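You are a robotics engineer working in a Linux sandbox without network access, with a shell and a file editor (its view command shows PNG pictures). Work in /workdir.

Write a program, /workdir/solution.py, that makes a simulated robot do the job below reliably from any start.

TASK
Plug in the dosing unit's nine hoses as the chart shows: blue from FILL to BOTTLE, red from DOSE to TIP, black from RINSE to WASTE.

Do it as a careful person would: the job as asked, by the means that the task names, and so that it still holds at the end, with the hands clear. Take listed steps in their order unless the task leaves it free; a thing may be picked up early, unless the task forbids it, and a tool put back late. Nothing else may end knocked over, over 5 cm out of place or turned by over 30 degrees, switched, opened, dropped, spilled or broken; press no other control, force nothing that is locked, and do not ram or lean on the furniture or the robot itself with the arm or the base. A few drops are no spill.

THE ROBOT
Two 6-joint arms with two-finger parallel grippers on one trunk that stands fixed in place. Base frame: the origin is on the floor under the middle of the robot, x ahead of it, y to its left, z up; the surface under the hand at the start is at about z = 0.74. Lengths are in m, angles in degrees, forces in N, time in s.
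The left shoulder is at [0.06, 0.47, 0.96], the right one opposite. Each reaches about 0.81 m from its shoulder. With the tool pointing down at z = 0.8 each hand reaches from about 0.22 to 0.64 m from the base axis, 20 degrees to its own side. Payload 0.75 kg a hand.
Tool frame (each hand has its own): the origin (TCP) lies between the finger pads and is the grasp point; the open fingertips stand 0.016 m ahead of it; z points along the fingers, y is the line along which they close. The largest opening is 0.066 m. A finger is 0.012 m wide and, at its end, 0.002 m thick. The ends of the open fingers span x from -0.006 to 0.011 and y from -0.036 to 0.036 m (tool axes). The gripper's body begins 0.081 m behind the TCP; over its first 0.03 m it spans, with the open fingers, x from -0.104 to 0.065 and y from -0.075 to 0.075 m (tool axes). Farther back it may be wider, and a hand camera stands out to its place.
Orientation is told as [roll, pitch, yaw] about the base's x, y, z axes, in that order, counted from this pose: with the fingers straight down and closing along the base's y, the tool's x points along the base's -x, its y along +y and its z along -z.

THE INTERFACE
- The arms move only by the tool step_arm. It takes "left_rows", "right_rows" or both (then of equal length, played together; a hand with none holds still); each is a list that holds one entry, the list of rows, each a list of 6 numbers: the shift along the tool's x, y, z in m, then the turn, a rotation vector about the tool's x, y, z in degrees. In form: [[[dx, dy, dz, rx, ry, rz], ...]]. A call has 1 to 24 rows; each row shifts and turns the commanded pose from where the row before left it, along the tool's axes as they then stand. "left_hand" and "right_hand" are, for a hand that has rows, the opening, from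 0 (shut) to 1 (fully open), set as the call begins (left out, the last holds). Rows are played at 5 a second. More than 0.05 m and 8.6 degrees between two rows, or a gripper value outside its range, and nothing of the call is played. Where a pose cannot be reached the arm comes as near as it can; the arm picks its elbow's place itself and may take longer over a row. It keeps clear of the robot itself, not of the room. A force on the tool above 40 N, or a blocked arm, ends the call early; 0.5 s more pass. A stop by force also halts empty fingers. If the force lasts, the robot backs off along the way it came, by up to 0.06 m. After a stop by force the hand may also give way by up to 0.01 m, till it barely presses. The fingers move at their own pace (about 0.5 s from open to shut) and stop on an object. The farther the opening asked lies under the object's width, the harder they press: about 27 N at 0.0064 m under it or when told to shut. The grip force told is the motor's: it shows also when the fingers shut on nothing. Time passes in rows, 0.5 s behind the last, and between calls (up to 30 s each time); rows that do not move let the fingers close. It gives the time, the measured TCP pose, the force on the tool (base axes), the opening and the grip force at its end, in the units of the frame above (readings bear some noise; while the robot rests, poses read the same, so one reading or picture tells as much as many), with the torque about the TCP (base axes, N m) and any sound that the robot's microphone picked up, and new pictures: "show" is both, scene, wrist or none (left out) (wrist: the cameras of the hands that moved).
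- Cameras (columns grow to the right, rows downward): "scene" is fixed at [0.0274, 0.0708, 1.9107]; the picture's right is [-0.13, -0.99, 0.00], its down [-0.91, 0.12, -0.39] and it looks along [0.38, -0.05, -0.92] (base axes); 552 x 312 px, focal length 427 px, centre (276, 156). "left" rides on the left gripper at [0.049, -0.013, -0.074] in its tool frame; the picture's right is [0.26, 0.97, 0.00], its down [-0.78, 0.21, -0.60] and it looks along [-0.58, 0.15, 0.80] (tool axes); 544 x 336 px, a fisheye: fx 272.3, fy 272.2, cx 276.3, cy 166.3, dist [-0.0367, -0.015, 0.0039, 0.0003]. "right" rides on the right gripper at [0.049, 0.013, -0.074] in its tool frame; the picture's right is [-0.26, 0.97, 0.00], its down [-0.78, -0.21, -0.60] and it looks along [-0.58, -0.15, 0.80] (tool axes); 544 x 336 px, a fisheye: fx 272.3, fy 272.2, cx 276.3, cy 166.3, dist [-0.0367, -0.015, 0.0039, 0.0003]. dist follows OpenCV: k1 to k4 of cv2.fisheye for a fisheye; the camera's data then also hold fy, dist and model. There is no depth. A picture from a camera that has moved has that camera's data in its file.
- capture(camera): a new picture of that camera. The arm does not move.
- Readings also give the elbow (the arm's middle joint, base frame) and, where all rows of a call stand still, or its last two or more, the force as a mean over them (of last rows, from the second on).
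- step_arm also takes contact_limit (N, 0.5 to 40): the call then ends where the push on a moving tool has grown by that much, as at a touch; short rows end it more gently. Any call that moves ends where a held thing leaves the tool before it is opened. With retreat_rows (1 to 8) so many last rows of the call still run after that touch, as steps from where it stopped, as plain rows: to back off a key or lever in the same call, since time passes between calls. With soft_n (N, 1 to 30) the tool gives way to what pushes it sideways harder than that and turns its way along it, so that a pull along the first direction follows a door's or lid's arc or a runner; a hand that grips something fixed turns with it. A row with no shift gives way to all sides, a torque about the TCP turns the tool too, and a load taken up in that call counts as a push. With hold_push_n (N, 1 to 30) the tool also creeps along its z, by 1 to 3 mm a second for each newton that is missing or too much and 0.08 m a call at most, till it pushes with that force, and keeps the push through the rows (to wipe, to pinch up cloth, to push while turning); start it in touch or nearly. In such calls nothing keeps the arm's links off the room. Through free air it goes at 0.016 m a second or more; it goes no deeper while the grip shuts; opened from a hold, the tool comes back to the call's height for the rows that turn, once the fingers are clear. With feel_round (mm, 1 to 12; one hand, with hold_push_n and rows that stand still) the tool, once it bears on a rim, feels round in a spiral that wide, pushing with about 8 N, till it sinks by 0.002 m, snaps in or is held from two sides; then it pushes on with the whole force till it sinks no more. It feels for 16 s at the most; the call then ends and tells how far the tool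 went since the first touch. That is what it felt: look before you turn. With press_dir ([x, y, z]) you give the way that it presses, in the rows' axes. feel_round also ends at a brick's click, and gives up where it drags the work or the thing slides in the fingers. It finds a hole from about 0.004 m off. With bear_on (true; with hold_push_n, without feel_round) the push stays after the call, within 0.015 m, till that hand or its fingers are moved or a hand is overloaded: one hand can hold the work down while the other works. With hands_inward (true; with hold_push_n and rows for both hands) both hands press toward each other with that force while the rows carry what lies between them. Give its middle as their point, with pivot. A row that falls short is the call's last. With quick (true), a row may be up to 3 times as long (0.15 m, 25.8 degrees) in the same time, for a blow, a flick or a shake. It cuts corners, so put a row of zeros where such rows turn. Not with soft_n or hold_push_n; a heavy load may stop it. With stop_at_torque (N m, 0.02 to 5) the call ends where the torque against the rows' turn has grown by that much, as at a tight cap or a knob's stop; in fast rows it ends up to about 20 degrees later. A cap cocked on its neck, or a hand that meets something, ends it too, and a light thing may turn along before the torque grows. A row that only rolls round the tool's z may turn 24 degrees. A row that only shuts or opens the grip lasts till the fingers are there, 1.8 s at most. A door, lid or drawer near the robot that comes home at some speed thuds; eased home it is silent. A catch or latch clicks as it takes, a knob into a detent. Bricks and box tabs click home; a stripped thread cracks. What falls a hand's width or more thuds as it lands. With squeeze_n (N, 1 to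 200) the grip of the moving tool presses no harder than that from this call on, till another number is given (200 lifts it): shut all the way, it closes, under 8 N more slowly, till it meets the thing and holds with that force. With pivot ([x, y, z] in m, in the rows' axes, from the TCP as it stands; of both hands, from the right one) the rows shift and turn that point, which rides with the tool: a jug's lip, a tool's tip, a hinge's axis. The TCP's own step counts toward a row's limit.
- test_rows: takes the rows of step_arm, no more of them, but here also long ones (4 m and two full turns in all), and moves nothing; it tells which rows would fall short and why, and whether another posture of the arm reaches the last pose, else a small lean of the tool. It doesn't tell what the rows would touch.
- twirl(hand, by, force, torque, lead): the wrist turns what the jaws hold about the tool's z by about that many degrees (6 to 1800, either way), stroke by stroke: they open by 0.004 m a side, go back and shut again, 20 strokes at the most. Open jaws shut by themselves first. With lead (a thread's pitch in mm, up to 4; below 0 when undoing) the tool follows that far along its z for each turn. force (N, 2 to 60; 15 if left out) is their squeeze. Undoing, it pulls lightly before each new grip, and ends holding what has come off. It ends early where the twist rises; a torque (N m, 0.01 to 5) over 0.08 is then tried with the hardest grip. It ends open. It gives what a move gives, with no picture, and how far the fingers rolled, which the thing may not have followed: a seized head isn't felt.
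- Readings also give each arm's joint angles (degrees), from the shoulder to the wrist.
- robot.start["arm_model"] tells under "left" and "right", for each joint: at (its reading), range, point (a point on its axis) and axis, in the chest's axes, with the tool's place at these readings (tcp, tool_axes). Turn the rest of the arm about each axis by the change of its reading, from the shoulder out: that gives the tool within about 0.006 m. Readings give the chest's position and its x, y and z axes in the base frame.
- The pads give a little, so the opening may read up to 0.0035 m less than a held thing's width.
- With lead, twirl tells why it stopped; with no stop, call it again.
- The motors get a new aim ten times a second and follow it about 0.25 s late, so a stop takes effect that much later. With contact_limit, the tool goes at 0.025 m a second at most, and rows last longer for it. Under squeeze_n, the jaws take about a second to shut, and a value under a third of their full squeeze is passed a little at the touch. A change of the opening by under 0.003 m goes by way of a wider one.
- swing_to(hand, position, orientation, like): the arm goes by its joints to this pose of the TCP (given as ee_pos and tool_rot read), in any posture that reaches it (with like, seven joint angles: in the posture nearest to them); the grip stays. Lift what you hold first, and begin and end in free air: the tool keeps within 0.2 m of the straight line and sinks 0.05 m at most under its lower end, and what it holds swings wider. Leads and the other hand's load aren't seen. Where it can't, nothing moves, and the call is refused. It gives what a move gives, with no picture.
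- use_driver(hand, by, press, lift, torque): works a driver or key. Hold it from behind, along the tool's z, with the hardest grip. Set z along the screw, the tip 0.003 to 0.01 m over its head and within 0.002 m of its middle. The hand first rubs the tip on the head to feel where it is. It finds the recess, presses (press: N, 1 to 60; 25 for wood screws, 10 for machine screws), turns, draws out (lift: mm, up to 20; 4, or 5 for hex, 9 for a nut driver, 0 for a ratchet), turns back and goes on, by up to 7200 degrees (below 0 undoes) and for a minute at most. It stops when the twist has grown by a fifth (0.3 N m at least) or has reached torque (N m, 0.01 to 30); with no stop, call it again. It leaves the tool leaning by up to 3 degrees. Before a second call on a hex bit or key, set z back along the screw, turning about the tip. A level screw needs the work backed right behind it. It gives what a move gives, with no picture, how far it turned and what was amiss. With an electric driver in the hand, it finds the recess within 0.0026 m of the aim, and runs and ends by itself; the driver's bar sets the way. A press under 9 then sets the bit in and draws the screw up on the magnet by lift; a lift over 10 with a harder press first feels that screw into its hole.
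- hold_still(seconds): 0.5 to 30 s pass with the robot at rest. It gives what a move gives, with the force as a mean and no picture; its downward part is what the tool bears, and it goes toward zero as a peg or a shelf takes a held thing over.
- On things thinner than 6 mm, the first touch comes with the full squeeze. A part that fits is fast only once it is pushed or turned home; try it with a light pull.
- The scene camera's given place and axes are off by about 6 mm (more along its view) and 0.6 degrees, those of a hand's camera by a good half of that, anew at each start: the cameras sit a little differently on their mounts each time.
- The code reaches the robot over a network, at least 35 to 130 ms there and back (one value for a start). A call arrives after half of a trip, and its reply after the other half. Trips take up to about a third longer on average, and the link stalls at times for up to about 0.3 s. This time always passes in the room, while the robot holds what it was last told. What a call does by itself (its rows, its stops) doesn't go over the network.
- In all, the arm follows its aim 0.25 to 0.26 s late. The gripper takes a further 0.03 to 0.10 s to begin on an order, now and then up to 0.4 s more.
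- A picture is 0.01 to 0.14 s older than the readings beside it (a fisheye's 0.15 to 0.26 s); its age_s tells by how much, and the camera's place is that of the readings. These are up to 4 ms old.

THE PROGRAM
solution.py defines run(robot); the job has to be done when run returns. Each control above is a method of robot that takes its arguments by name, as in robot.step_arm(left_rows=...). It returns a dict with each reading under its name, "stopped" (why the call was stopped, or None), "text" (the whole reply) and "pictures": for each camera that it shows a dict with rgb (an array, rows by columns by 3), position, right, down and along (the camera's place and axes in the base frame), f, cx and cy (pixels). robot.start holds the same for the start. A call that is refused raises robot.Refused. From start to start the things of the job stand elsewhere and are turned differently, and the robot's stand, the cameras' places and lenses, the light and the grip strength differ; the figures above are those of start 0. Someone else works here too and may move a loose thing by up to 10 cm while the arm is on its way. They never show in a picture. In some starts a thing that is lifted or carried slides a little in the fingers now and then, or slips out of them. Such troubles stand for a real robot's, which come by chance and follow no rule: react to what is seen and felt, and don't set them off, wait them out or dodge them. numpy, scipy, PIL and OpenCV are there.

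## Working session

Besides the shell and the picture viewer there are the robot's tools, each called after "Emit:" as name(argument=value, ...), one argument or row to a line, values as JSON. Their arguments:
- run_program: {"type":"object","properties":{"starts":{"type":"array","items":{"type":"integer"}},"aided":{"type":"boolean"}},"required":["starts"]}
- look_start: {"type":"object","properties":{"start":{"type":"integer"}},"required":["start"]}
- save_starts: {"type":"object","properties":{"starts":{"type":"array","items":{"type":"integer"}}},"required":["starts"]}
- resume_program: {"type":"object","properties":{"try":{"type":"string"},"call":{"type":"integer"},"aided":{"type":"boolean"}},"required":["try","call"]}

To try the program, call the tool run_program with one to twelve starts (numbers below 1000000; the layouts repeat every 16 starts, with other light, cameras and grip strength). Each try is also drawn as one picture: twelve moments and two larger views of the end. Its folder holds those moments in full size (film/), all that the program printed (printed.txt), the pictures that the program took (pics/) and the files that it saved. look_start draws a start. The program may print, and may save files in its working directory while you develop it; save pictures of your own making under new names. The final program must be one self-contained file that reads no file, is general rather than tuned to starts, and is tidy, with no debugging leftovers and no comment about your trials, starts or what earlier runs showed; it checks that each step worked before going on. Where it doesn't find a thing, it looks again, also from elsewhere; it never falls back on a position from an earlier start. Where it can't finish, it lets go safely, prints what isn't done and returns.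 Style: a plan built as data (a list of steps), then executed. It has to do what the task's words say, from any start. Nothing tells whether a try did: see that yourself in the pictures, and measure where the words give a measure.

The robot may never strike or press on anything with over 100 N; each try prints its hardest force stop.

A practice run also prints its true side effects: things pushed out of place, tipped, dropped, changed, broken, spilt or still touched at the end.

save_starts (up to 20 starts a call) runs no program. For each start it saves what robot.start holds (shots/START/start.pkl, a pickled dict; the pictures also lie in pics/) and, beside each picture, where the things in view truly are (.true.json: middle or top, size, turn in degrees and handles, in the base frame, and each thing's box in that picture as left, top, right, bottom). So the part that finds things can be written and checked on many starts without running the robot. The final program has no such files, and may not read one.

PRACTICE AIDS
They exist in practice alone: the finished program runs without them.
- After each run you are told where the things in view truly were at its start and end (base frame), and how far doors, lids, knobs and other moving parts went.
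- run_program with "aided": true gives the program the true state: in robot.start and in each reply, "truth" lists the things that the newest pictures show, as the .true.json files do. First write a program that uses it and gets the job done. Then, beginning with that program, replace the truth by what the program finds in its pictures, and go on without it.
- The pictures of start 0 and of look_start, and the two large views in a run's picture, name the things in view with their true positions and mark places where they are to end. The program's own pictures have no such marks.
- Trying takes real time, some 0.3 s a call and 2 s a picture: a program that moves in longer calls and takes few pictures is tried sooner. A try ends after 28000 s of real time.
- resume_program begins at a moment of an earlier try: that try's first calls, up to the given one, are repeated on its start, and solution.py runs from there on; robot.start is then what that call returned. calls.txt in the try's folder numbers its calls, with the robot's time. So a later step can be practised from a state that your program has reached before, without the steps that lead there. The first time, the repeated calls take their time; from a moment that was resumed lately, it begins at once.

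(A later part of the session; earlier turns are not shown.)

```bash
cd /workdir && sed -n 1,380p src/f_job.py
```

```text
# ---------------------------------------------------------------- the job

# Where on the table the unit is searched for.
GUESSES = [(0.45, 0.0), (0.45, -0.11), (0.45, 0.11), (0.53, 0.0)]
# Poses of the right hand before the unit (place; yaw, tilt and roll in degrees) to sight the rings from.
FIRST_LOOKS = [([-0.16, -0.04, 0.2], 15, 30, 0), ([-0.14, -0.09, 0.22], 25, 30, 0)]
SIGHTINGS = [([-0.09, -0.1, 0.13], 0, 10, 0), ([-0.07, -0.15, 0.06], 35, 15, -15), ([-0.06, -0.04, 0.06], -25, 20, 15),
             ([-0.04, -0.12, 0.035], 0, 25, 0), ([0.0, -0.12, 0.11], -10, 0, 20), ([-0.1, -0.25, 0.14], 50, 25, 0)]
STATIONS = [(-0.13, 0.1), (-0.13, 0.25), (0.1, 0.26), (0.1, 0.42), (-0.13, 0.42)]
MORE_STATIONS = [(-0.13, -0.06), (-0.04, 0.2), (0.18, 0.33), (-0.02, 0.34), (-0.19, 0.3)]
# Ways to take a plug, the best first: cost, twist, lean and roll of the hand in degrees.
HOLDS = sorted((abs(twist) / 25 + abs(lean) / 25 + abs(roll) / 5, twist, lean, roll)
               for twist, lean, roll in product((0, 6, -6, 12, -12, 20, -20, 28, -28), (0, -7, 7), (0, 7, -7))
               if abs(twist) < 15 or not roll)
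HELD_GAP, NARROW, RAKE = (0.0095, 0.0147), 0.022, 0.013
RUN_UP = 0.022
CARRY = 0.255
ATTEMPTS, ROUNDS = 3, 4


@dataclass
class Step:
    """One plug to seat. A lower socket takes a loose hose, an upper one that hose's free end."""
    hand: Hand
    colour: str
    socket: int
    partner: int
    fan: float

    @property
    def upper(self):
        return self.socket > 8

    @property
    def lower(self):
        return min(self.socket, self.partner)

    def __str__(self):
        name = ("BOTTLE", "TIP", "WASTE", "FILL", "DOSE", "RINSE")[COLOURS.index(self.colour) + 3 * self.upper]
        return f"{self.colour} hose into {MODULES[self.socket % 9 // 3]} {name}"


@dataclass
class Grasp:
    """A way to take a plug. If another hose lies against it, away is the side (1 left, -1 right) to draw it to."""
    plug: Plug
    course: np.ndarray
    hold: np.ndarray
    gap: float
    cost: float
    away: int

    @property
    def pose(self):
        return self.plug.pose @ self.hold

    def aside(self, shift, height):
        return self.plug.pose @ shifted(self.hold, [0, self.away * shift, height])

    @property
    def hover(self):
        return self.plug.pose @ shifted(self.hold, [-0.035, 0, 0.065])


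def hold_on(twist, tilt, roll, gap):
    """The tool's pose in a lying plug's frame, with its lowest fingertip just off the table."""
    hold = tool_pose([0, 0, 0], twist, tilt, roll)
    lift = -carried(hold, finger_points(gap)[:4])[:, 2].min() - 0.006
    return shifted(hold, -hold[:3, 2] * lift / -hold[2, 2])


def beside(plug, other):
    """How far a plug lies from another and from the last stretch of that one's hose; both are poses."""
    along, across, _ = carried(inverse(other), plug[:3, 3])
    return np.hypot(along - np.clip(along, -0.12, NOSE), across)


def unrolled(held):
    """A plug's pose in the tool's frame, with its y along the line of the fingers' closing."""
    level = held.copy()
    level[:3, 2] = direction(np.cross(held[:3, 0], Y))
    level[:3, 1] = np.cross(level[:3, 2], held[:3, 0])
    return level


class Job:
    def __init__(self, robot):
        self.robot = robot
        arms = [Arm(robot, side) for side in ("left", "right")]
        self.calibration = Calibration(arms)
        self.hands = [Hand(arm, self.calibration) for arm in arms]
        self.bench = Bench()
        self.chart, self.partners, self.seated, self.laid = {}, {}, {}, {}
        self.hints = []
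        self.busy = self.held = None

    # ------------------------------------------------------------ getting ready

    def prepare(self):
        for hand in self.hands:
            hand.arm.swing(hand.park_pose)
        for hand in self.hands:
            self.busy = hand
            self.calibrate(hand)
            for x, y in STATIONS:
                self.look(hand, hand.view([x, y * hand.sign, LYING], 0.26))
            hand.park()
        self.busy = None
        if len(self.chart) < len(MODULES):
            raise Trouble("the chart could not be read")

    def sight(self, hand, camera, spread, least):
        """Adds a picture with so many points on rings to the calibration, and reads what it shows of the chart."""
        fit = track_rings(camera, range(len(SOCKETS)), (0.014, 0.005), spread)
        if fit is None or len(fit.fun) < least:
            return False
        self.calibration.add(hand.arm, camera, fit)
        self.calibration.update()
        for module in set(range(len(MODULES))) - set(self.chart):
            reading = read_chart(camera.nudged(fit.x), module)
            if reading:
                self.chart[module] = reading
        return True

    def find(self, hand):
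        """Looks from one place after another till the rings are in sight."""
        arm, known = hand.arm, self.calibration.unit
        guesses = [known] * (known is not None) + [frame([x, y, TABLE + SOCKET_HEIGHT]) for x, y in GUESSES]
        mount = fit_mount(arm, self.robot.start["pictures"][arm.side])
        for pose in filter(arm.reaches, [guess @ hand.mirrored(*look) for guess in guesses for look in FIRST_LOOKS]):
            camera = arm.move(pose, gap=FULL_GAP, look=True)
            mount, unit = mount or fit_mount(arm, camera.picture), find_unit(camera)
            _say("first look", mount is not None, None if unit is None else unit[:3, 3] * 1000)
            if mount is None or unit is None:
                continue
            self.calibration.mounts[arm], arm.mount = mount, mount[0]
            self.calibration.unit = unit if known is None else known
            if self.sight(hand, camera.seen_from(unit), (0.02, 0.06), 80):
                return
        raise Trouble("the unit was not found")

    def calibrate(self, hand):
        self.find(hand)
        seen = 0
        for pose in (hand.mirrored(*look) for look in SIGHTINGS):
            if hand.allows(pose, FULL_GAP):
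                seen += self.sight(hand, hand.go(pose, look=True), (0.01, 0.04), 20)
        _say("calibrated", hand.arm.side, seen, hand.arm.offsets / DEG, self.calibration.unit[:3, 3] * 1000, self.chart.keys())
        if seen < 3:
            raise Trouble("the sockets were not seen well enough")

    def screens(self):
        """Boxes round the seated plugs and the finished loops."""
        boxes = [SOCKETS[k] + [[-0.036, -0.01, -0.01], [0, 0.01, 0.01]] for k in self.seated]
        for k in self.seated:
            if k < 9 and self.partners[k] in self.seated:
                low, high = sorted(SOCKETS[[k, self.partners[k]], 1])
                boxes.append(np.array([[-0.105, low - 0.012, -0.015], [0.0, high + 0.012, 0.06]]))
        return boxes

    def look(self, hand, pose):
        if pose is None:
            return None
        camera = hand.travel(pose, look=True)
        self.bench.update(camera, hand.tool, FULL_GAP, self.screens())
        _keep("look", side=hand.arm.side, pose=camera.pose, tool=hand.tool, seated=self.screens(), plugs=[(p.colour, p.pose, p.score) for p in self.bench.plugs])
        return camera

    def plan(self):
        """The middle module first. In each, the lower sockets from the side that the hoses are laid to;
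        then the upper ones the other way round, so that each hose is lifted from the top."""
        steps = []
        for module, hand in product((1, 2, 0), self.hands):
            pairs = [(3 * module + lower, 9 + 3 * module + upper, colour)
                     for colour, (lower, upper) in self.chart[module].items() if self.hand_for(module, colour) is hand]
            pairs.sort(key=lambda pair: hand.sign * pair[0])
            fans = np.array([92, 76, 60] if module != 1 else [78, 62, 50]) * DEG
            steps += [Step(hand, colour, lower, upper, fan) for (lower, upper, colour), fan in zip(pairs, fans)]
            steps += [Step(hand, colour, upper, lower, 70 * DEG) for lower, upper, colour in reversed(pairs)]
        return steps

    def hand_for(self, module, colour):
        """Each outer module has its own hand; the middle one that with more hose of the colour."""
        if module == 1:
            length = self.bench.maps[colour] > 0.5
            ends = sum(np.sign(plug.place[1]) for plug, _ in self.bench.hoses(colour))
            return self.hands[int(ends + 2 * np.sign(self.bench.points[length, 1]).mean() < 0)]
        return self.hands[module // 2]

    # ------------------------------------------------------------ picking up

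    def candidates(self, step):
        """The plugs that would do for a step, with their hoses' courses."""
        tied = {k: self.bench.hose_to(colour, k) for k, colour in self.seated.items()
                if colour == step.colour and self.partners[k] not in self.seated}
        if step.partner in tied:
            return [tied[step.partner]] if tied[step.partner] else []
        return [(plug, course) for plug, course in self.bench.hoses(step.colour)
                if not any(hose and hose[0] is plug for hose in tied.values())]

    def lookouts(self, step):
        """Poses from which to search for a step's plug, the likeliest first."""
        hand = step.hand
        if step.partner in self.seated:
            socket = SOCKETS[step.partner]
            laid = self.laid.get(step.partner, frame(socket + hand.sign * Y))[:3, 3] - socket
            first = (np.arctan2(abs(laid[1]), -laid[0]) + 65 * DEG) / 2
            for angle in first + np.array([0, -30, 30, -60, -90]) * DEG:
                place = [-0.15 * np.cos(angle), socket[1] + 0.15 * hand.sign * np.sin(angle), LYING]
                yield hand.view(place, 0.24, hand.sign * (np.pi - angle))
        for x, y in STATIONS + MORE_STATIONS:
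            yield hand.view([x, y * hand.sign, LYING], 0.26)

    def keeps_off(self, pose, gap):
        """Whether the fingers' ends stay out of the seated plugs and, on the table, of the finished loops."""
        boxes = np.array(self.screens()[:len(self.seated) if pose[2, 3] > 0.02 else None])
        return not self.seated or box_distance(carried(pose, finger_points(gap)[:16]), boxes).min() > 0

    def grasp_of(self, hand, plug, course, tied):
        """The best way to take a plug, or None. A tied hose must not be twisted on the way in."""
        room, doubt = self.bench.room(plug.pose, plug.colour), self.bench.doubt(plug)
        free, on_ledge = self.bench.free_sides(plug.pose, plug.colour), plug.level == LEDGE
        against = (free < 0.0125).sum(1) > 3
        wide = NARROW if on_ledge else float(np.clip(2 * (room - 0.0045), NARROW, 0.032))
        base = 1 - plug.score + 3 * max(0.02 - room, 0) / 0.02 + 10 * max(abs(plug.place[1]) - 0.42, 0) + doubt
        if doubt and base > 2.5 + 2 * against.any() or (against & (free.min(1)[::-1] < 0.024)).any():
            return None
        # A loose hose near the front of the unit goes first, as it would be in the way later.
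        base += 0 if tied else 5 * norm(course[:, :2] + 0.1 * X[:2]).min()
        for cost, twist, lean, roll in HOLDS:
            gap = NARROW if roll else max(wide, NARROW + 0.0004 * (abs(twist) - 10))
            hold = hold_on(twist * DEG, (20 + lean) * DEG - plug.pitch, roll * DEG, gap)
            grasp = Grasp(plug, course, hold, gap, base + cost, int(against[1]) - int(against[0]))
            poses = [grasp.aside(shift, 0.009 * on_ledge) for shift in (0, RAKE)[:1 + abs(grasp.away)]]
            if not (all(hand.margin(pose) > 1.5 * DEG and hand.allows(pose, gap) and self.keeps_off(pose, gap)
                        for pose in poses) and hand.allows(grasp.hover, FULL_GAP)):
                continue
            winding = hand.winding(grasp.pose)
            if abs(winding - hand.winding(grasp.hover)) < 1 and not (tied and abs(winding) > 200 * DEG):
                return grasp
        return None

    def ledge_grasp(self, step):
        """Searches the ledge for the free plug of a tied hose; the way to take it there, or None."""
        hand, place = step.hand, frame([0.018, SOCKETS[[step.socket, step.partner], 1].mean(), LEDGE])
        pose = hand.view(place[:3, 3], 0.15, 0, (12, 20, 5))
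        if pose is None:
            return None
        camera = hand.travel(pose, look=True)
        score, pose, roll = search_plug(camera, step.colour, place, lattice(0.018, 0.075, 0, step=0.0015),
                                        lying_turns(range(-70, 71, 10), (0, 15)), False)
        plug = Plug(step.colour, score, level=LEDGE).set(fit_plug(camera, step.colour, pose, roll, LYING_SPREAD, False))
        _say("ledge", score, plug.place * 1000, heading(plug.pose) / DEG, plug.pitch / DEG)
        _keep("ledge", side=hand.arm.side, pose=camera.pose, plug=plug.pose)
        grasp = self.grasp_of(hand, plug, self.bench.hose_from(step.colour, step.partner)[1], True)
        return grasp if score > 0.68 and grasp and hand.gets_to(grasp.hover) else None

    def approach(self, step):
        """Hovers over the plug for a step, once a picture from there has shown that it can be taken."""
        hand, target = step.hand, None
        lookouts = (pose for pose in self.lookouts(step) if pose is not None)
        while self.hints:
            self.look(hand, hand.view([*self.hints.pop()[:2], LYING], 0.24))
        for _ in range(22):
            grasps = [self.grasp_of(hand, *hose, step.partner in self.seated) for hose in self.candidates(step)]
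            grasps = [grasp for grasp in grasps if grasp and hand.gets_to(grasp.hover)]
            grasps.sort(key=lambda grasp: grasp.cost)
            here = [grasp for grasp in grasps if target and grasp.plug.is_like(target.plug)
                    and grasp.cost < grasps[0].cost + 0.6]
            if here and abs(hand.winding(here[0].pose) - hand.winding(hand.tool)) < 30 * DEG:
                return here[0]
            target = next(iter(here + grasps), None)
            pose = target.hover if target else next(lookouts, None)
            if pose is None:
                break
            _say("hover", target.plug.place * 1000, heading(target.plug.pose) / DEG, "pitch", target.plug.pitch / DEG, "cost", target.cost, "gap", target.gap * 1000, "away", target.away) if target else _say("search")
            self.look(hand, pose)
        grasp = self.ledge_grasp(step) if step.partner in self.seated else None
        if grasp is None:
            raise Missing(f"no {step.colour} plug lies where it can be taken")
        hand.travel(grasp.hover)
        return grasp

    def relocate(self, camera, plug):
        """Finds a lying plug again from close by."""
        score, pose, roll = search_plug(camera, plug.colour, plug.pose, lattice(0.008, 0.005, 0, step=0.0007),
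                                        lying_turns((0, 4, -4, 8, -8), (0, 6, 12, 18)), True)
        pose = fit_plug(camera, plug.colour, pose, roll, LYING_SPREAD, True)
        _say("  relocate", difference(plug.pose, pose)[:3] * 1000, difference(plug.pose, pose)[3:] / DEG, score)
        _keep("plug", pose=camera.pose, colour=plug.colour, plug=pose, roll=roll, prior=plug.pose)
        if score < 0.17:
            raise Trouble("the plug is no longer where it lay")
        plug.set(pose)

    def rake(self, hand, grasp):
        """Sets one fingertip between a plug and what lies against it, and draws the plug away over the hose."""
        for shift, height in ((0.004, 0.015), (0.004, 0.0065), (RAKE, 0.0065)):
            hand.go(grasp.aside(shift, height), pace=0.2)
            _say("    rake", (carried(inverse(grasp.plug.pose), hand.tool[:3, 3]) - grasp.hold[:3, 3]) * 1000, hand.arm.force)
            hand.settle(grasp.aside(shift, height))
            _say("    rake", (carried(inverse(grasp.plug.pose), hand.tool[:3, 3]) - grasp.hold[:3, 3]) * 1000, hand.arm.force)
        camera, plug = hand.arm.camera().seen_from(hand.unit), grasp.plug
        plug.pose = plug.pose @ frame(grasp.away * (RAKE - 0.004) * Y)
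        self.relocate(camera, plug)
        plug.pose = plug.pose @ frame(grasp.away * 0.003 * Y)
        grasp.away = 0
        return camera

    def straddle(self, hand, grasp):
        """Sets the fingertips on the table to both sides of a plug. The touch tells the table's true height."""
        above = shifted(grasp.pose, 0.016 * Z)
        camera = hand.go(shifted(above, 0.015 * Z), above, pace=0.6, gap=grasp.gap, look=True)
        self.relocate(camera, grasp.plug)
        if grasp.plug.pitch > 5 * DEG:
            grasp = self.grasp_of(hand, grasp.plug, grasp.course, False) or grasp
            hand.go(shifted(grasp.pose, 0.016 * Z), pace=0.4, gap=grasp.gap)
        for _ in range(3):
            if grasp.away:
                camera = self.rake(hand, grasp)
            else:
                hand.settle(shifted(grasp.pose, 0.013 * Z))
            hand.go(shifted(grasp.pose, 0.002 * Z), pace=0.2)
            hand.touch()
            rise, sight = hand.tool[2, 3] - grasp.pose[2, 3], grasp.plug.place - camera.eye
            grasp.plug.pose = shifted(grasp.plug.pose, sight * min(rise, 0.0015) / sight[2])
            miss = carried(inverse(grasp.plug.pose), hand.tool[:3, 3]) - grasp.hold[:3, 3]
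            _say("  down", rise * 1000, miss * 1000, hand.arm.force)
            if rise > 0.004:
                break
            if -0.005 < miss[0] < 0.0035 and abs(miss[1]) < 0.005:
                return
            hand.go(shifted(hand.tool, 0.013 * Z), pace=0.3)
        raise Trouble("the fingers did not get round the plug")

    def pick(self, hand, grasp):
        """Takes a plug and lifts it a little; gives its pose in the tool's frame."""
        self.bench.plugs = [plug for plug in self.bench.plugs if plug is not grasp.plug]
        self.bench.misses.append(grasp.plug.place)
        self.straddle(hand, grasp)
        hand.arm.grip(0.0)
        self.check_grip(hand)
        held = inverse(hand.tool) @ grasp.plug.pose @ tipped(grasp.plug.pitch)
        held[1, 3], held[1, 0] = 0, 0
        held[:3, 0] = direction(held[:3, 0])
        self.held = unrolled(held)
        self.bench.forget(grasp.plug, grasp.course)
        lifted = shifted(hand.tool, [-0.02 * (grasp.plug.level == LEDGE), 0, 0.03])
        held = self.in_hand(hand, hand.go(lifted, pace=0.4, look=True), grasp.plug.colour, True)
        self.bench.misses.pop()
        return held

    def holds(self, hand):
        return HELD_GAP[0] < hand.arm.gap < HELD_GAP[1]

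    def check_grip(self, hand):
        if not self.holds(hand):
            raise Trouble(f"the {hand.arm.side} hand does not hold a plug")

    def check_alone(self, hand, colour, *cameras):
        """Makes sure that no red or blue hose has stayed at the held plug from one picture to another."""
        around = carried(self.held, grid(-0.006 * Z, X, Y, 0.03, 0.009, 0.0005))
        for other in {"red", "blue"} - {colour}:
            first, second = (camera.at(hand.arm.mount).sample(other, around) > 0.35 for camera in cameras)
            _say("  alone", other, (ndimage.maximum_filter(first, 9) & second).sum())
            if (ndimage.maximum_filter(first, 9) & second).sum() > 30:
                raise Trouble("another hose has come along with the plug")

    def in_hand(self, hand, camera, colour, fresh=False):
        """Measures how the plug sits between the fingers: on its corners or its flats, and if it has slid."""
        self.check_grip(hand)
        camera, gap = camera.at(hand.arm.mount), hand.arm.gap
        rolls = np.radians([0] if gap > 0.0127 else [30] if gap < 0.0118 else [-17, 17])
        turns = [(frame(turn=pitch * DEG * Y), roll, (pitch / 160) ** 2)
                 for pitch in sorted(range(-24, 25, 4), key=abs) for roll in rolls]
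        shifts = lattice(0.009, 0, 0.006, step=0.0005)
        shifts = shifts[carried(self.held, shifts)[:, 2] < 0.018]
        prices = (norm(shifts / [0.048, 1, 0.024])) ** 2
        wide = search_plug(camera, colour, self.held, shifts, turns, True, prices)
        lengthwise = lattice(0.004 * fresh, 0, 0, step=0.0005)
        near = search_plug(camera, colour, self.held, lengthwise, turns[:len(rolls)], True)
```

```bash
cd /workdir && sed -n 380,730p src/f_job.py
```

```text
        near = search_plug(camera, colour, self.held, lengthwise, turns[:len(rolls)], True)
        slid = wide[0] > near[0] + (0.04 if fresh else 0.07)
        score, start, roll = wide if slid else near
        spread = (0.001, 0.0002, 0.0007 if slid or fresh else 0.0004, 0.1, 0.04, 0.005)
        fitted = fit_plug(camera, colour, start, roll, spread, True)
        _say("  held", fitted[:3, 3] * 1000, "off", difference(self.held, fitted) * ([1000] * 3 + [57.3] * 3), "scores", near[0], wide[0], "SLID" * int(slid), gap * 1000)
        _keep("held", side=hand.arm.side, pose=camera.pose, colour=colour, plug=fitted, prior=self.held, roll=roll)
        if slid and score < 0.18:
            raise Trouble("the plug has shifted in the fingers")
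        if slid or fresh:
            self.held = unrolled(fitted)
        return unrolled(fitted)

    # ------------------------------------------------------------ carrying

    def landing(self, step):
        """Where best to set down the free plug of a hose in a lower socket, and the pose that it springs back to."""
        hand, root, options = step.hand, seat(step.lower, HOME_DEPTH)[:3, 3], []
        for angle in np.arange(48, 101, 4) * DEG:
            chord, spring = 0.235 - 0.017 * angle ** 2, [0.066 * (angle - 44 * DEG), 0.026 * hand.sign, 0]
            place = root + [-chord * np.cos(angle), hand.sign * chord * np.sin(angle), LYING]
            rest = frame(place - spring, hand.sign * (np.pi - 1.36 * angle) * Z)
            if box_distance(place, UNIT_BOXES) < 0.045:
                continue
            cost = abs(angle - step.fan) / (20 * DEG)
            cost += self.bench.crowding(rest[:3, 3]) + self.bench.crowding(place) / 4
            cost += sum(3 * np.exp(-(min(beside(rest, other), beside(other, rest)) / 0.025) ** 2)
                        for socket, other in self.laid.items() if socket != step.lower)
            for turn in (0, 12 * DEG):
                pose = rest @ hold_on(-hand.sign * turn, 20 * DEG, 0, 0.03)
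                cost += 0 if hand.allows(pose, 0.03) and abs(hand.winding(pose)) < 200 * DEG else 1
            options.append((cost, angle, place, rest))
        _say("landing", min(options)[0], min(options)[1] / DEG, min(options)[3][:3, 3] * 1000, np.array([o[0] for o in options]))
        return min(options)[2:]

    def entry(self, hand, socket, held):
        """The turn of the plug about its axis that leaves the arm most room at a socket."""
        options = []
        for roll in np.array([0, 8, -8, 16, -16, 24, -24]) * DEG:
            poses = [seat(socket, depth) @ frame(turn=roll * X) @ inverse(held) for depth in (-0.015, HOME_DEPTH)]
            if hand.clearance(poses[1], HELD_GAP[1]) > 0.001:
                options.append((min(*map(hand.margin, poses), 10 * DEG) - 0.3 * abs(roll), roll))
        if not options or max(options)[0] < -8 * DEG:
            raise Trouble("the plug sits too askew in the fingers")
        return frame(turn=max(options)[1] * X)

    def carry_loose(self, step, grasp, held, before):
        """Lifts a hose clear, sets its free plug down beside the unit and leads the held one in."""
        hand, start, grip = step.hand, step.hand.tool, inverse(held)
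        landing, rest = self.landing(step)
        inward = direction((before[:3, 3] - 0.03 * X - landing) * [1, 1, 0])
        yaw = np.arctan2(inward[1], inward[0])
        arc = [frame(landing + radius * (np.cos(rise * DEG) * inward + np.sin(rise * DEG) * Z), share * yaw * Z) @ grip
               for radius, rise, share in ((0.262, 78, 1), (0.218, 68, 1), (0.214, 50, 0.9), (0.205, 32, 0.5))]
        routes = []
        for share, hub in product((0.4, 0.2, 0, -0.2), (False, True)):
            place = start[:3, 3] + share * (grasp.course[-1] - grasp.plug.place)
            place[1:] = np.clip(place[1], -0.42, 0.42), CARRY
            top = hand.above(shifted(start, place - start[:3, 3]), CARRY)
            routes.append([top, *(hand.hubs(start, arc[0], CARRY) if hub else []), arc[0]])
        hand.go(*hand.first_clear(routes, HELD_GAP[1]), pace=0.7)
        self.laid[step.socket] = rest
        return arc[1:] + [shifted(before, [-0.005, 0, 0.03])]

    def carry_tied(self, step, held, before):
        """The way for the free plug of a seated hose: round in a bow, over the other hoses."""
        hand, start, grip = step.hand, step.hand.tool, inverse(held)
        lower, upper, winding = SOCKETS[step.partner], SOCKETS[step.socket], hand.winding(start)
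        side = np.sign(winding if abs(winding) > np.pi / 2 else start[1, 3] - lower[1])
        bow = [frame([-0.065, lower[1] + 0.14 * side, 0.05], np.clip(winding, -50 * DEG, 50 * DEG) * Z) @ grip,
               frame([-0.04, upper[1] + 0.05 * side, 0.088], np.clip(winding, -15 * DEG, 15 * DEG) * Z) @ grip]
        bow = [pose for pose in bow if start[2, 3] < LEDGE + 0.01 and hand.allows(pose, HELD_GAP[1])]
        bow.append(shifted(before, [-0.01, 0, 0.025]))
        lifts = [[], [shifted(start, [-0.01, 0, 0.04])], [shifted(start, [-0.03, 0.02 * side, 0.06])]]
        return hand.first_clear([lift + bow for lift in lifts], HELD_GAP[1])

    # ------------------------------------------------------------ plugging in

    def align(self, step, camera):
        """Corrects the unit's place from the rings in a picture and measures the plug again."""
        hand = step.hand
        distances = norm(SOCKETS - SOCKETS[step.socket])
        near = [k for k, distance in enumerate(distances) if distance < 0.13 and k not in self.seated]
        camera = camera.at(hand.fix @ camera.pose)
        fit = track_rings(camera, near, (), (0.0007, 0.003))
        _keep("align", side=hand.arm.side, pose=camera.pose, near=near, socket=step.socket, x=None if fit is None else fit.x)
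        if fit is not None:
            hand.fix = camera.pose @ inverse(camera.nudged(fit.x).pose)
        _say("  align", None if fit is None else len(fit.fun) - 6, (carried(hand.fix, SOCKETS[step.socket]) - SOCKETS[step.socket]) * 1000)
        return self.in_hand(hand, camera, step.colour)

    def steer(self, hand, mouth, nose):
        """Leads the nose (a point of the tool) up to a socket's mouth; whether it stands well before it."""
        for depth, gain in ((-0.0095, 1.0), (-0.007, 0.8), (-0.0045, 0.7), (-0.0025, 0.6)):
            miss = mouth + depth * X - carried(hand.tool, nose)
            _say("    steer", (carried(hand.tool, nose) - mouth) * 1000)
            if miss[0] > 0.0005:
                hand.creep(miss * [1, gain, gain], X)
        _say("    steer", (carried(hand.tool, nose) - mouth) * 1000)
        return norm((mouth - carried(hand.tool, nose))[1:]) < 0.0015

    def push(self, hand, mouth, nose):
        """Pushes the nose along the socket's axis, harder while it sticks; whether it snapped in."""
        arm, start = hand.arm, hand.tool
        lead, force, snaps = arm.aim - arm.reading, 0.0, arm.heard("snap")
        line = (mouth + carried(start, nose)) / 2
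        depths = [(carried(start, nose) - mouth)[0]]
        while force <= 15 and depths[-1] < HOME_DEPTH + 0.005 and self.holds(hand):
            snapped = arm.heard("snap") > snaps
            goal = [mouth[0] + depths[-1] + 0.0015, *line[1:]]
            try:
                hand.press(shifted(start, goal - carried(start, nose)), lead, nose, (force + snapped) * X)
            except Trouble:
                _say("    push stopped", arm.reply["stopped"])
                break
            depths.append((carried(hand.tool, nose) - mouth)[0])
            _say("    push", force, (carried(hand.tool, nose) - mouth) * 1000, difference(start, hand.tool)[3:] / DEG, arm.force, arm.gap * 1000, arm.heard("snap") - snaps)
            on_face = force > 7 and depths[-1] < min(0.002, depths[-4] + 0.001)
            if snapped or on_face:
                break
            force += 0.0 if depths[-1] > depths[-2] + 0.001 else 1.5
        return arm.heard("snap") > snaps

    def insert(self, step, camera):
        """Pushes the held plug in from before its socket; where it meets the face, tries a little higher or lower."""
        hand, mouth = step.hand, SOCKETS[step.socket]
        asides, sight = [0.0, 0.0013, -0.0013], direction(mouth - camera.eye)
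        for _ in range(7):
            held = self.align(step, camera)
            entry = self.entry(hand, step.socket, held) @ inverse(held)
            camera = hand.go(seat(step.socket, -RUN_UP) @ entry, seat(step.socket, -0.012) @ entry, pace=0.2, look=True)
            nose = carried(self.align(step, camera), NOSE * X)
            if self.steer(hand, mouth + asides[0] * Z, nose):
                aside = asides.pop(0)
                if self.push(hand, mouth + aside * Z, nose):
                    _keep("home", side=hand.arm.side, tool=hand.tool, nose=nose, socket=step.socket)
                    return
                hand.relax()
                # Where the nose met the face tells how far along the line of sight it was misjudged.
                stall = (carried(hand.tool, nose) - mouth)[0]
                if aside == 0:
                    asides.insert(0, np.clip(stall * sight[2] / sight[0], -0.0018, 0.0022))
            back = mouth[0] - RUN_UP - carried(hand.tool, nose)[0]
            camera = hand.go(shifted(hand.tool, back * X), pace=0.15, look=True)
            if not asides:
                break
        raise Trouble("the plug would not go in")

    def release(self, step):
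        hand = step.hand
        self.seated[step.socket] = step.colour
        self.laid.pop(step.partner, None)
        if step.partner not in self.seated:
            self.bench.expect(step.colour, SOCKETS[step.socket])
        hand.relax()
        hand.arm.grip(0.025)
        clear = hand.tool @ frame(-0.022 * Z)
        hand.go(clear, hand.above(shifted(clear, [-0.013, 0, 0.03]), 0), pace=0.4)
        hand.resync()
        _say("  seated", hand.arm.sounds[-2:])

    def connect(self, step):
        hand = step.hand
        grasp = self.approach(step)
        held, lifted = self.pick(hand, grasp), hand.arm.camera()
        before = seat(step.socket, -RUN_UP) @ self.entry(hand, step.socket, held) @ inverse(held)
        if step.partner in self.seated:
            route = self.carry_tied(step, held, before)
        else:
            route = self.carry_loose(step, grasp, held, before)
        camera = hand.go(*route, before, pace=0.6, look=True)
        self.check_alone(hand, step.colour, lifted, camera)
        self.insert(step, camera)
        self.release(step)

    def places_on(self, step):
        """Where a hose for a step lies open: the hose, the pose there, and how far that is from its plug."""
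        hoses, tied = self.candidates(step), step.partner in self.seated
        if tied and not hoses:
            hoses = [self.bench.hose_from(step.colour, step.partner)]
        for plug, course in hoses:
            if plug.score > 0.55 and not self.bench.doubt(plug):
                yield (plug, course), plug.pose, 0.0
            for index in range(3, 12 if tied else 24):
                along = course[index - 1] - course[index + 1]
                if self.bench.at(self.bench.maps[step.colour], course[index - 2:index + 5]).mean() > 0.55:
                    yield (plug, course), frame(course[index], np.arctan2(along[1], along[0]) * Z), BODY + 0.006 * index

    def pinch_for(self, step, rest):
        """Any way at all to take a hose for a step: the hose, and the poses to take it and to leave it."""
        hand, options = step.hand, []
        for hose, place, back in self.places_on(step):
            if self.bench.room(place, step.colour) > 0.014:
                options += [(back / 0.05 + abs(twist) / 30 + abs(tilt) / 30 + abs(roll) / 8, hose, place, back,
                             np.radians([twist + flip, tilt, roll]))
                            for flip, twist, tilt, roll in product((0, 180), (0, 15, -15), (0, 15, -15, 30),
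                                                                   (0,) if back else (0, 8, -8, 15, -15))]
        for _, hose, place, back, angles in sorted(options, key=lambda option: option[0]):
            hold = hold_on(*angles, NARROW)
            pinch, down = place @ hold, rest @ frame([-back, 0, 0.008]) @ hold
            if (hand.allows(pinch, NARROW) and self.keeps_off(pinch, NARROW)
                    and hand.allows(down, NARROW) and self.keeps_off(down, NARROW)
                    and abs(hand.winding(down) - hand.winding(pinch)) < np.pi
                    and hand.allows(raised(pinch, 0.05), FULL_GAP) and hand.gets_to(raised(pinch, 0.05))):
                return hose, pinch, down
        self.bench.misses.clear()
        raise Missing(f"no {step.colour} hose lies where it can be taken")

    def draw_out(self, step):
        """Moves a hose whose plug cannot be taken for plugging in, so that this plug lies where there is room."""
        hand, (_, rest) = step.hand, self.landing(step)
        hose, pinch, down = self.pinch_for(step, rest)
        for _ in range(3):
            self.look(hand, raised(pinch, 0.05))
            hose, pinch, down = self.pinch_for(step, rest)
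            if norm(pinch[:2, 3] - hand.tool[:2, 3]) < 0.025:
                break
        _say("draw out", pinch[:3, 3] * 1000, facing(pinch) / DEG, pinch[:3, 2], down[:3, 3] * 1000, facing(down) / DEG)
        hand.travel(raised(pinch, 0.05))
        hand.arm.grip(NARROW)
        hand.go(shifted(pinch, 0.013 * Z), pace=0.5)
        hand.settle(shifted(pinch, 0.013 * Z))
        hand.go(shifted(pinch, 0.002 * Z), pace=0.2)
        hand.touch()
        hand.arm.grip(0.001)
        _say("  pinched", hand.arm.gap * 1000)
        if not 0.002 < hand.arm.gap < HELD_GAP[1]:
            raise Trouble("the fingers did not get the hose")
        heights = (0.02, 0.05) if step.partner in self.seated else (0.1, 0.14)
        routes = [[hand.above(pinch, height), hand.above(down, height), down] for height in heights]
        hand.go(*hand.first_clear(routes, NARROW), pace=0.5)
        self.bench.forget(*hose)
        self.let_go(step)

    def put_down(self, step):
        """Lays the held plug on the table: below the hand, or where there is room if that is at the unit."""
        hand, tool = step.hand, step.hand.tool
        place, route = frame([*tool[:2, 3], LYING], facing(tool) * Z), []
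        if box_distance(tool[:3, 3], UNIT_BOXES) < 0.05:
            hand.go(shifted(tool, -0.025 * X), pace=0.15)
            place, route = self.landing(step)[1], [raised(shifted(tool, -0.06 * X), 0.05)]
        down = shifted(place @ hold_on(0, 20 * DEG, 0, NARROW), 0.007 * Z)
        hand.go(*hand.first_clear([route + [raised(down, 0.03), down]], HELD_GAP[1]), pace=0.5)

    def let_go(self, step):
        """Opens the hand, takes it up into free air, and notes where to look for what it held."""
        hand = step.hand
        with suppress(Trouble):
            hand.relax()
            hand.arm.grip(max(hand.arm.gap, 0.026))
        if step.socket not in self.seated and hand.tool[2, 3] < TRAVEL:
            self.hints.append(hand.tool[:3, 3])
        self.bench.expect(step.colour, hand.tool[:3, 3])
        for lift in ([0, 0, 0.02], [-0.02, 0, 0.02], [0.02, 0, 0.02]):
            with suppress(Trouble):
                hand.go(hand.above(shifted(hand.tool, lift), 0.05), pace=0.4)
                hand.resync()
                return

    def recover(self, step):
        """Lays down whatever the hand holds."""
        if step.socket not in self.seated:
            self.laid.pop(step.socket, None)
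            with suppress(Trouble):
                step.hand.relax()
                if self.holds(step.hand):
                    self.put_down(step)
        self.let_go(step)

    # ------------------------------------------------------------ the whole

    def employ(self, hand):
        """Only one hand at a time is over the table's middle."""
        if self.busy not in (None, hand):
            self.busy.park()
        self.busy = hand

    def inspect(self):
        """Looks at each module and strikes the sockets that show no plug off the list."""
        for module in range(len(MODULES)):
            hand, middle = self.hands[module // 2], (SOCKETS[3 * module + 1] + SOCKETS[3 * module + 10]) / 2
            self.employ(hand)
            pose = hand.view(middle, 0.17, -hand.sign * 10 * DEG, (12, 20, 5))
            if pose is None:
                continue
            camera = hand.travel(pose, look=True)
            _keep("inspect", side=hand.arm.side, pose=camera.pose, seated=dict(self.seated), module=module)
            for k in range(len(SOCKETS)):
                match = ring_match(camera, grid(SOCKETS[k], Y, Z, 0.013, 0.013, 0.0005), 0.0005, k > 8).max()
                _say("inspect", k, float(match), k in self.seated) if k % 9 // 3 == module else 0
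                if match > 0.8 and k in self.seated:
                    self.bench.expect(self.seated.pop(k), SOCKETS[k])

    def attempt(self, step, last_resort):
        """Tries a step a few times. As a last resort, a hose that lies badly is first moved to a better place."""
        self.employ(step.hand)
        _say("=====", step, step.hand.arm.side)
        action = self.connect
        for _ in range(ATTEMPTS + last_resort):
            try:
                action(step)
                action = self.connect
            except Missing as trouble:
                _say("TROUBLE", trouble)
                print(f"{step}: {trouble}")
                if not last_resort or action == self.draw_out:
                    return
                action = self.draw_out
            except Trouble as trouble:
                _say("TROUBLE", trouble)
                print(f"{step}: {trouble}")
                self.recover(step)
                action = self.connect
            finally:
                step.hand.fix = np.eye(4)
            if step.socket in self.seated:
                return

    def execute(self, steps):
        """Works through the steps. One that fails gets another turn after the others of its row of sockets."""
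        self.partners = {a: b for step in steps for a, b in ((step.socket, step.partner), (step.partner, step.socket))}
        rows = [list(row) for _, row in groupby(steps, key=lambda step: (step.socket // 3, step.hand))]
        for _ in range(ROUNDS):
            for row in rows:
                for last_resort, step in product((False, True), row):
                    if step.socket not in self.seated and (step.partner in self.seated or not step.upper):
                        self.attempt(step, last_resort)
            self.inspect()
            if len(self.seated) == len(steps):
                return


def run(robot):
    job, steps = Job(robot), []
    try:
        job.prepare()
        steps = job.plan()
        _say("plan", [(s.socket, s.colour, s.hand.arm.side[0]) for s in job.plan()], [(p.colour, round(p.place[1], 2)) for c in COLOURS for p, _ in job.bench.hoses(c)])
        job.execute(steps)
    except Trouble as trouble:
        _say("GAVE UP", trouble)
        print(f"Stopped: {trouble}")
    with suppress(Trouble):
        job.employ(None)
    undone = [str(step) for step in steps if step.socket not in job.seated] if steps else ["all hoses"]
    print("Not done: " + ", ".join(undone) if undone else "All nine hoses are plugged in.")
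```

```bash
cd /workdir && cat src/b_arm.py src/e_hand.py
```

```text
# ---------------------------------------------------------------- the arms

JOINTS = [0, 1, 3, 4, 5, 6]
LIMITS = np.array([[-170, 170], [-98, 66], [16, 172], [-170, 170], [13, 120], [-171, 171]]) * DEG
FULL_GAP = 0.066
ROW_SHIFT, ROW_TURN, CALL_ROWS = 0.034, 7 * DEG, 24
# Averaging a path over one swing of a hanging hose (in rows) leaves the hose at rest.
SMOOTHING = np.array([0.8, 1, 1, 1, 0.8]) / 4.6


class Arm:
    """One arm. Its joint angles are the true ones: the readings plus the calibrated offsets."""

    def __init__(self, robot, side):
        self.robot, self.side = robot, side
        self.sign = 1 if side == "left" else -1
        self.senses = np.array([-self.sign, 1, 1, -self.sign, 1, -self.sign])
        model = robot.start["arm_model"][side]
        points, angles = np.array(model["point"]), np.radians(model["at"])[JOINTS] * self.senses
        upper = points[3] - points[1]
        self.shoulder = points[1] + robot.start["chest position"]
        self.upper, self.fore = norm(upper), norm(points[5] - points[3])
        self.hand = norm(np.array(model["tcp"]) - points[5])
        self.crank = np.arctan2(upper @ [np.cos(angles[0]), np.sin(angles[0]), 0], upper[2]) - angles[1]
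        self.offsets = np.zeros(6)
        self.note(robot.start)
        picture = robot.start["pictures"][side]
        seen = frame(picture["position"])
        seen[:3, :3] = Rotation.from_matrix(np.array([picture[k] for k in ("right", "down", "along")]).T).as_matrix()
        self.mount = inverse(self.pose()) @ seen
        self.aim, self.synced = self.reading, False
        # How far the aim must lead each joint while it turns down (row 0) and up (row 1).
        self.lead = np.array([[-0.15, -1.5, -0.7, 0, 0, 0], [0.15, -0.25, 0.05, 0, 0, 0]]) * DEG
        self.way = np.zeros(6, int)
        self.sounds = []

    def note(self, reply):
        self.reply = reply
        told = frame(reply[self.side + "_ee_pos"])
        told[:3, :3] = Rotation.from_euler("xyz", reply[self.side + "_tool_rot"], degrees=True).as_matrix()
        near = np.radians(reply[self.side + "_joint angles"])[JOINTS] * self.senses
        exact = self.solve(told @ frame(turn=np.pi * Y))
        self.reading = near if exact is None or np.abs(exact - near).max() > 2 * DEG else exact
        self.gap = reply[self.side + "_finger_gap"]
        self.force = np.array(reply[self.side + "_ft_force"])

    @property
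    def joints(self):
        return self.reading + self.offsets

    def links(self, q):
        """Elbow, wrist and the forearm's frame."""
        base = frame(self.shoulder, q[0] * Z)
        elbow = carried(base @ frame(turn=(q[1] + self.crank) * Y), self.upper * Z)
        forearm = frame(elbow, q[0] * Z) @ frame(turn=(q[1] + q[2]) * Y) @ frame(self.fore * Z)
        return elbow, forearm[:3, 3], forearm

    def pose(self, q=None):
        q = self.joints if q is None else q
        wrist = frame(turn=q[3] * Z) @ frame(turn=q[4] * Y) @ frame(self.hand * Z, q[5] * Z)
        return self.links(q)[2] @ wrist

    def jacobian(self, q, point=(0, 0, 0)):
        """How a point of the tool moves with each joint."""
        place = carried(self.pose(q), point)
        return np.array([carried(self.pose(q + 1e-6 * unit), point) - place for unit in np.eye(6)]).T / 1e-6

    def solve(self, pose):
        """The joint angles for a pose, elbow up and wrist bent down; None if it is too far."""
        reach = carried(pose, -self.hand * Z) - self.shoulder
        cosine = (reach @ reach - self.upper ** 2 - self.fore ** 2) / (2 * self.upper * self.fore)
        if abs(cosine) > 1:
            return None
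        bend = np.arccos(cosine)
        inner = np.arctan2(self.fore * np.sin(bend), self.upper + self.fore * cosine)
        lift = np.arctan2(np.hypot(*reach[:2]), reach[2]) - inner - self.crank
        q = np.array([np.arctan2(reach[1], reach[0]), lift, bend + self.crank, 0, 0, 0])
        rest = self.links(q)[2][:3, :3].T @ pose[:3, :3]
        q[3:] = (np.arctan2(rest[1, 2], rest[0, 2]), np.arccos(rest[2, 2].clip(-1, 1)),
                 np.arctan2(rest[2, 1], -rest[2, 0]))
        return q

    def margin(self, pose):
        """How far the joints stay from their limits in a pose; negative if it can't be taken."""
        q = self.solve(pose)
        if q is None:
            return -np.pi
        spare = np.minimum(q - self.offsets - LIMITS[:, 0], LIMITS[:, 1] - q + self.offsets)
        return min(spare.min(), (q[2] - self.crank - 14 * DEG) / 2)

    def reaches(self, pose):
        return self.margin(pose) >= 0

    def path(self, poses):
        """Joint angles along straight lines through the poses; the wrist's joints turn evenly."""
        path = [self.joints]
        for pose in poses:
            start, end = path[-1], self.solve(pose)
            if self.margin(pose) < -4 * DEG:
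                raise Trouble("a pose is out of reach")
            first, last = self.pose(start)[:3, 3], pose[:3, 3]
            count = int(max(norm(last - first) / 0.012, np.abs(end - start).max() / (4 * DEG))) + 1
            for share in np.arange(1, count) / count:
                q = start + share * (end - start)
                slope = self.jacobian(q)[:, :3]
                for _ in range(3):
                    miss = first + share * (last - first) - self.pose(q)[:3, 3]
                    q[:3] += np.linalg.solve(slope.T @ slope + 2e-4 * np.eye(3), slope.T @ miss)
                    q[2] = max(q[2], self.crank + 10 * DEG)
                path.append(q)
            path.append(end)

    def move(self, *poses, pace=1.0, gap=None, look=False):
        """Goes through the poses in free air; gives a picture from the end if asked."""
        path = self.path(poses)
        places = [self.pose(q) for q in path]
        steps = np.array([difference(a, b) for a, b in zip(places, places[1:])])
        cost = np.max([norm(steps[:, :3]) / (ROW_SHIFT * pace), norm(steps[:, 3:]) / ROW_TURN,
                       np.abs(np.diff(path, axis=0)).max(1) / (10 * DEG)], 0)
        clock = np.r_[0, np.cumsum(cost + 1e-9)]
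        calls = int(clock[-1] / (CALL_ROWS - len(SMOOTHING) - 1)) + 1
        for call in range(calls):
            times = clock[-1] / calls * (call + np.linspace(0, 1, int(clock[-1] / calls) + 2))
            if len(times) > 3:
                times = np.convolve(np.pad(times, len(SMOOTHING) - 1, "edge"), SMOOTHING, "valid")
            rows = np.array([np.interp(times[1:], clock, column) for column in path.T]).T
            self.follow(rows, gap, look and call == calls - 1)
        return self.camera() if look else None

    def follow(self, rows, gap, look):
        """Plays joint angles, leading each joint by what its friction needs, and learns that lead."""
        lead, way, last = self.aim - self.reading, self.way.copy(), self.joints
        aims, columns = [], np.arange(6)
        driven = np.zeros(6, bool)
        for q in rows:
            wanted = (q > last).astype(int)
            turning = np.abs(q - last) > np.where(wanted == way, 0.01, 0.12) * DEG
            way, last = np.where(turning, wanted, way), np.where(turning, q, last)
            driven |= turning
            lead = np.where(turning, self.lead[way, columns], lead)
            aims.append(last - self.offsets + lead)
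        self.play(aims + aims[-1:] * 2 * look, gap, look)
        _keep('lead', side=self.side, q=self.joints, lag=self.aim - self.reading, way=way, driven=driven, miss=rows[-1] - self.joints)
        change = np.where(driven, self.aim - self.reading - self.lead[way, columns], 0)
        self.lead[way, columns] += change
        self.lead[1 - way, columns] += change * np.where(columns > 2, 1, 0.5 * (way == self.way))
        self.lead[1 - way, columns] += np.maximum(self.lead[0] - self.lead[1], 0) * (1 - 2 * way)
        self.way = way

    def play(self, aims, gap=None, look=False):
        """Sends aims (joint angles as they are read) as rows."""
        rows, last = [], self.pose(self.aim)
        for aim in aims:
            pose = self.pose(aim)
            step = difference(last, pose)
            count = int(max(norm(step[:3]) / 0.049, norm(step[3:]) / (8.5 * DEG))) + 1
            for left in range(count, 0, -1):
                step = difference(last, pose) / left
                rows.append([*map(float, step[:3]), *map(float, step[3:] / DEG)])
                last = last @ frame(step[:3], step[3:])
        self.aim = aims[-1]
        for first in range(0, len(rows), CALL_ROWS):
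            order = {self.side + "_rows": [rows[first:first + CALL_ROWS]]}
            if gap is not None:
                order[self.side + "_hand"] = gap / FULL_GAP
            if look and first + CALL_ROWS >= len(rows):
                order["show"] = "wrist"
            self.call(self.robot.step_arm, **order)

    def call(self, control, **order):
        try:
            self.note(control(**order))
        except self.robot.Refused as refusal:
            self.aim, self.synced = self.reading, False
            raise Trouble(f"the {self.side} arm refused: {refusal}") from refusal
        self.sounds += [line for line in self.reply["text"].splitlines() if line.startswith("heard")]
        if self.reply["stopped"] or "out of reach" in self.reply["text"]:
            self.aim, self.synced = self.reading, False
            raise Trouble(f"the {self.side} arm stopped: {self.reply['stopped'] or 'out of reach'}")

    def heard(self, sound):
        """How often a sound has come during this arm's calls."""
        return sum(line.count(sound) for line in self.sounds)

    def swing(self, pose):
        """Goes to a pose in free air by the joints, which also makes the aim known exactly."""
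        aim = self.solve(pose) - self.offsets
        told = self.pose(aim)
        angles = Rotation.from_matrix((told @ frame(turn=np.pi * Y))[:3, :3]).as_euler("xyz", degrees=True)
        self.call(self.robot.swing_to, hand=self.side, position=told[:3, 3].tolist(),
                  orientation=angles.tolist(), like=np.insert(aim * self.senses / DEG, 2, 0).tolist())
        self.aim, self.synced = aim, True

    def grip(self, gap, look=False):
        self.play([self.aim] * 3, gap, look)
        return self.camera() if look else None

    def camera(self):
        """The hand camera's picture at the present pose, in the base frame."""
        pictures = self.reply.get("pictures") or {}
        if self.side not in pictures:
            pictures = self.robot.capture(camera=self.side)["pictures"]
        return Camera(dict(pictures[self.side]), self.pose() @ self.mount)


# ---------------------------------------------------------------- the hands at the unit

# A finger from tip to root: least and most x, how far it stands outside the gap, and z.
FINGER = np.array([[-0.006, 0.007, 0.003, 0.016], [-0.012, 0.016, 0.017, -0.02], [-0.022, 0.025, 0.036, -0.055]])
FINGER = np.vstack([np.linspace(FINGER[0], FINGER[1], 4)[:-1], np.linspace(FINGER[1], FINGER[2], 4)])
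PALM = np.array([[-0.104, 0.035], [-0.072, 0.055], [-0.04, 0.075], [0.03, 0.075], [0.07, 0.04]])
HULL = np.array([[x, share * (np.interp(x, *PALM.T) + 0.007), z] for x in np.linspace(-0.104, 0.07, 13)
                 for z, count in ((-0.079, 9), (-0.12, 2)) for share in np.linspace(-1, 1, count)]
                + [[x, y, -0.055] for x in (0.04, 0.07) for y in (-0.035, 0, 0.035)]
                + [[0.05 * np.cos(a), 0.05 * np.sin(a), -0.2] for a in np.arange(8) * np.pi / 4])
OBSTACLES = np.vstack([UNIT_BOXES, WALL])
TRAVEL = 0.115
STIFFNESS = np.array([62, 170, 230, 42, 80, np.inf])


def finger_points(gap):
    return np.array([[x, side * (gap / 2 + out), z] for *ends, out, z in FINGER for x in ends for side in (1, -1)])


def raised(pose, height):
    return shifted(pose, max(height - pose[2, 3], 0) * Z)


def facing(tool):
    """The way that a hand looks: the heading of a plug that it holds."""
    return np.arctan2(-tool[0, 1], tool[1, 1])


class Hand:
    """An arm that is moved in the unit's frame and kept clear of the unit, the wall and the pedestal."""

    def __init__(self, arm, calibration):
        self.arm, self.calibration, self.sign = arm, calibration, arm.sign
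        self.fix = np.eye(4)
        self.park_pose = tool_pose([0.34, 0.44 * arm.sign, 1.08])

    @property
    def unit(self):
        return self.calibration.unit @ self.fix

    @property
    def tool(self):
        return inverse(self.unit) @ self.arm.pose()

    def mirrored(self, place, yaw, tilt, roll):
        """This hand's counterpart to a pose of the right one; angles in degrees."""
        flip = -self.sign
        return tool_pose(np.multiply(place, [1, flip, 1]), flip * yaw * DEG, tilt * DEG, flip * roll * DEG)

    def margin(self, pose):
        return self.arm.margin(self.unit @ pose)

    def above(self, pose, height):
        """A pose raised to a height, and drawn toward the shoulder as far as the arm's reach demands."""
        inward = direction((carried(inverse(self.unit), self.arm.shoulder) - pose[:3, 3]) * [1, 1, 0])
        options = [shifted(raised(pose, height), step * inward) for step in np.arange(0, 0.07, 0.015)]
        return max(options, key=lambda option: min(self.margin(option), DEG))

    def winding(self, pose):
        """Where a hand faces in a pose, counted past half a turn the way that the wrist gets there."""
        q = self.arm.solve(self.unit @ pose)
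        rough = q[0] - q[5] - q[3] * np.cos(q[4])
        return rough + wrapped(facing(pose) - rough)

    def clearance(self, pose, gap):
        points = carried(pose, np.vstack([finger_points(gap), HULL]))
        spare = min(box_distance(points, OBSTACLES).min(), box_distance(carried(self.unit, points), PEDESTAL).min())
        q = self.arm.solve(self.unit @ pose)
        if q is None:
            return spare
        joints = carried(inverse(self.unit), self.arm.links(q)[:2])
        return min(spare, box_distance(joints, WALL).min() - 0.055)

    def allows(self, pose, gap, spare=0.006):
        return self.margin(pose) >= 0 and self.clearance(pose, gap) >= spare

    def is_clear(self, route, gap):
        """Whether a route can be played, and keeps off everything as well as its ends do."""
        if any(self.margin(pose) < 0 for pose in route[:-1]):
            return False
        try:
            path = self.arm.path([self.unit @ pose for pose in route])
        except Trouble:
            return False
        spare = [self.clearance(inverse(self.unit) @ self.arm.pose(q), gap) for q in [*path[::2], path[-1]]]
        return min(spare) >= min(0.012, spare[0] - 0.002, spare[-1] - 0.002)

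    def first_clear(self, routes, gap):
        for route in routes:
            if self.is_clear(route, gap):
                return route
        raise Trouble(f"the {self.arm.side} hand finds no free way")

    def go(self, *poses, **options):
        camera = self.arm.move(*(self.unit @ pose for pose in poses), **options)
        return camera and camera.seen_from(self.unit)

    def hubs(self, start, end, height):
        """Two poses over the open table where the hand has room to turn from one pose to the other."""
        place = [-0.07, 0.3 * self.sign, height]
        return [shifted(pose, place - pose[:3, 3]) for pose in (start, end)]

    def routes_to(self, pose):
        """Ways for the open hand to a pose, over all hoses."""
        start = self.tool
        step = difference(start, pose)
        if norm(step[:3]) < 0.06 and norm(step[3:]) < 40 * DEG:
            yield [pose]
        for height in (TRAVEL, 0.18, 0.25):
            up, over = self.above(start, height), self.above(pose, height)
            yield [up, over, pose]
            yield [up, *self.hubs(start, pose, height), over, pose]
        yield [self.above(start, TRAVEL), *self.hubs(start, pose, 0.18), pose]

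    def gets_to(self, pose):
        return any(self.is_clear(route, FULL_GAP) for route in self.routes_to(pose))

    def travel(self, pose, look=False):
        return self.go(*self.first_clear(self.routes_to(pose), FULL_GAP), gap=FULL_GAP, look=look)

    def settle(self, pose):
        """Corrects what friction leaves of the way to a pose."""
        for _ in range(3):
            if norm((self.tool[:3, 3] - pose[:3, 3]) * [1, 1, 0.6]) < 0.0015:
                return
            if self.arm.force[2] > 11:
                raise Trouble(f"the {self.arm.side} hand has met something")
            self.go(pose)

    def view(self, point, height, yaw=0.0, tilts=(-12, 0, 12, 24)):
        """A pose from which the camera sees a point between the fingertips, or None."""
        for turn, tilt, share in product((0, 30, -30, 70, -70), tilts, (1, 0.8)):
            pose = tool_pose([0, 0, 0], yaw + turn * DEG, tilt * DEG)
            eye = carried(pose, self.arm.mount[:3, 3])
            sight = carried(pose, 0.016 * Z) - eye
            pose = shifted(pose, point + sight * share * height / sight[2] - eye)
            if self.margin(pose) > 3 * DEG and self.allows(pose, FULL_GAP, 0.02) and self.gets_to(pose):
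                return pose
        return None

    def creep(self, shift, way=None):
        """Shifts the aim without turning it. No joint turns against a way, as friction would hold it."""
        arm = self.arm
        wrist = self.unit[:3, :3].T @ arm.jacobian(arm.joints, -arm.hand * Z)[:, :3]
        if way is not None:
            senses = np.sign(np.linalg.solve(wrist, way))
            shift = wrist @ (senses * (senses * np.linalg.solve(wrist, shift)).clip(0))
        aim = arm.solve(shifted(arm.pose(arm.aim), self.unit[:3, :3] @ shift))
        if aim is None:
            raise Trouble("a pose is out of reach")
        arm.play([aim])

    def touch(self):
        """Comes down till the fingertips rest lightly on something."""
        for _ in range(8):
            _say("    touch", self.tool[2, 3] * 1000, self.arm.force)
            if self.arm.force[2] > 6.7:
                break
            self.creep(-0.0013 * Z)
        self.relax()

    def press(self, pose, lead, point, force):
        """Aims so far past a pose that the soft joints put a force on a point of the tool there."""
        arm, q = self.arm, self.arm.solve(self.unit @ pose)
        if q is None:
            raise Trouble("a pose is out of reach")
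        arm.play([q - arm.offsets + lead + self.unit[:3, :3] @ force @ arm.jacobian(q, point) / STIFFNESS])

    def relax(self):
        """Takes the aim back to where the arm stands, so that it presses on nothing."""
        self.arm.play([self.arm.reading + self.arm.lead.mean(0)] * 2)

    def resync(self):
        """Makes the aim known again after a stop."""
        if not self.arm.synced:
            self.arm.swing(self.arm.pose())

    def park(self):
        if self.calibration.unit is None:
            self.arm.move(self.park_pose)
        else:
            self.travel(inverse(self.unit) @ self.park_pose)
```

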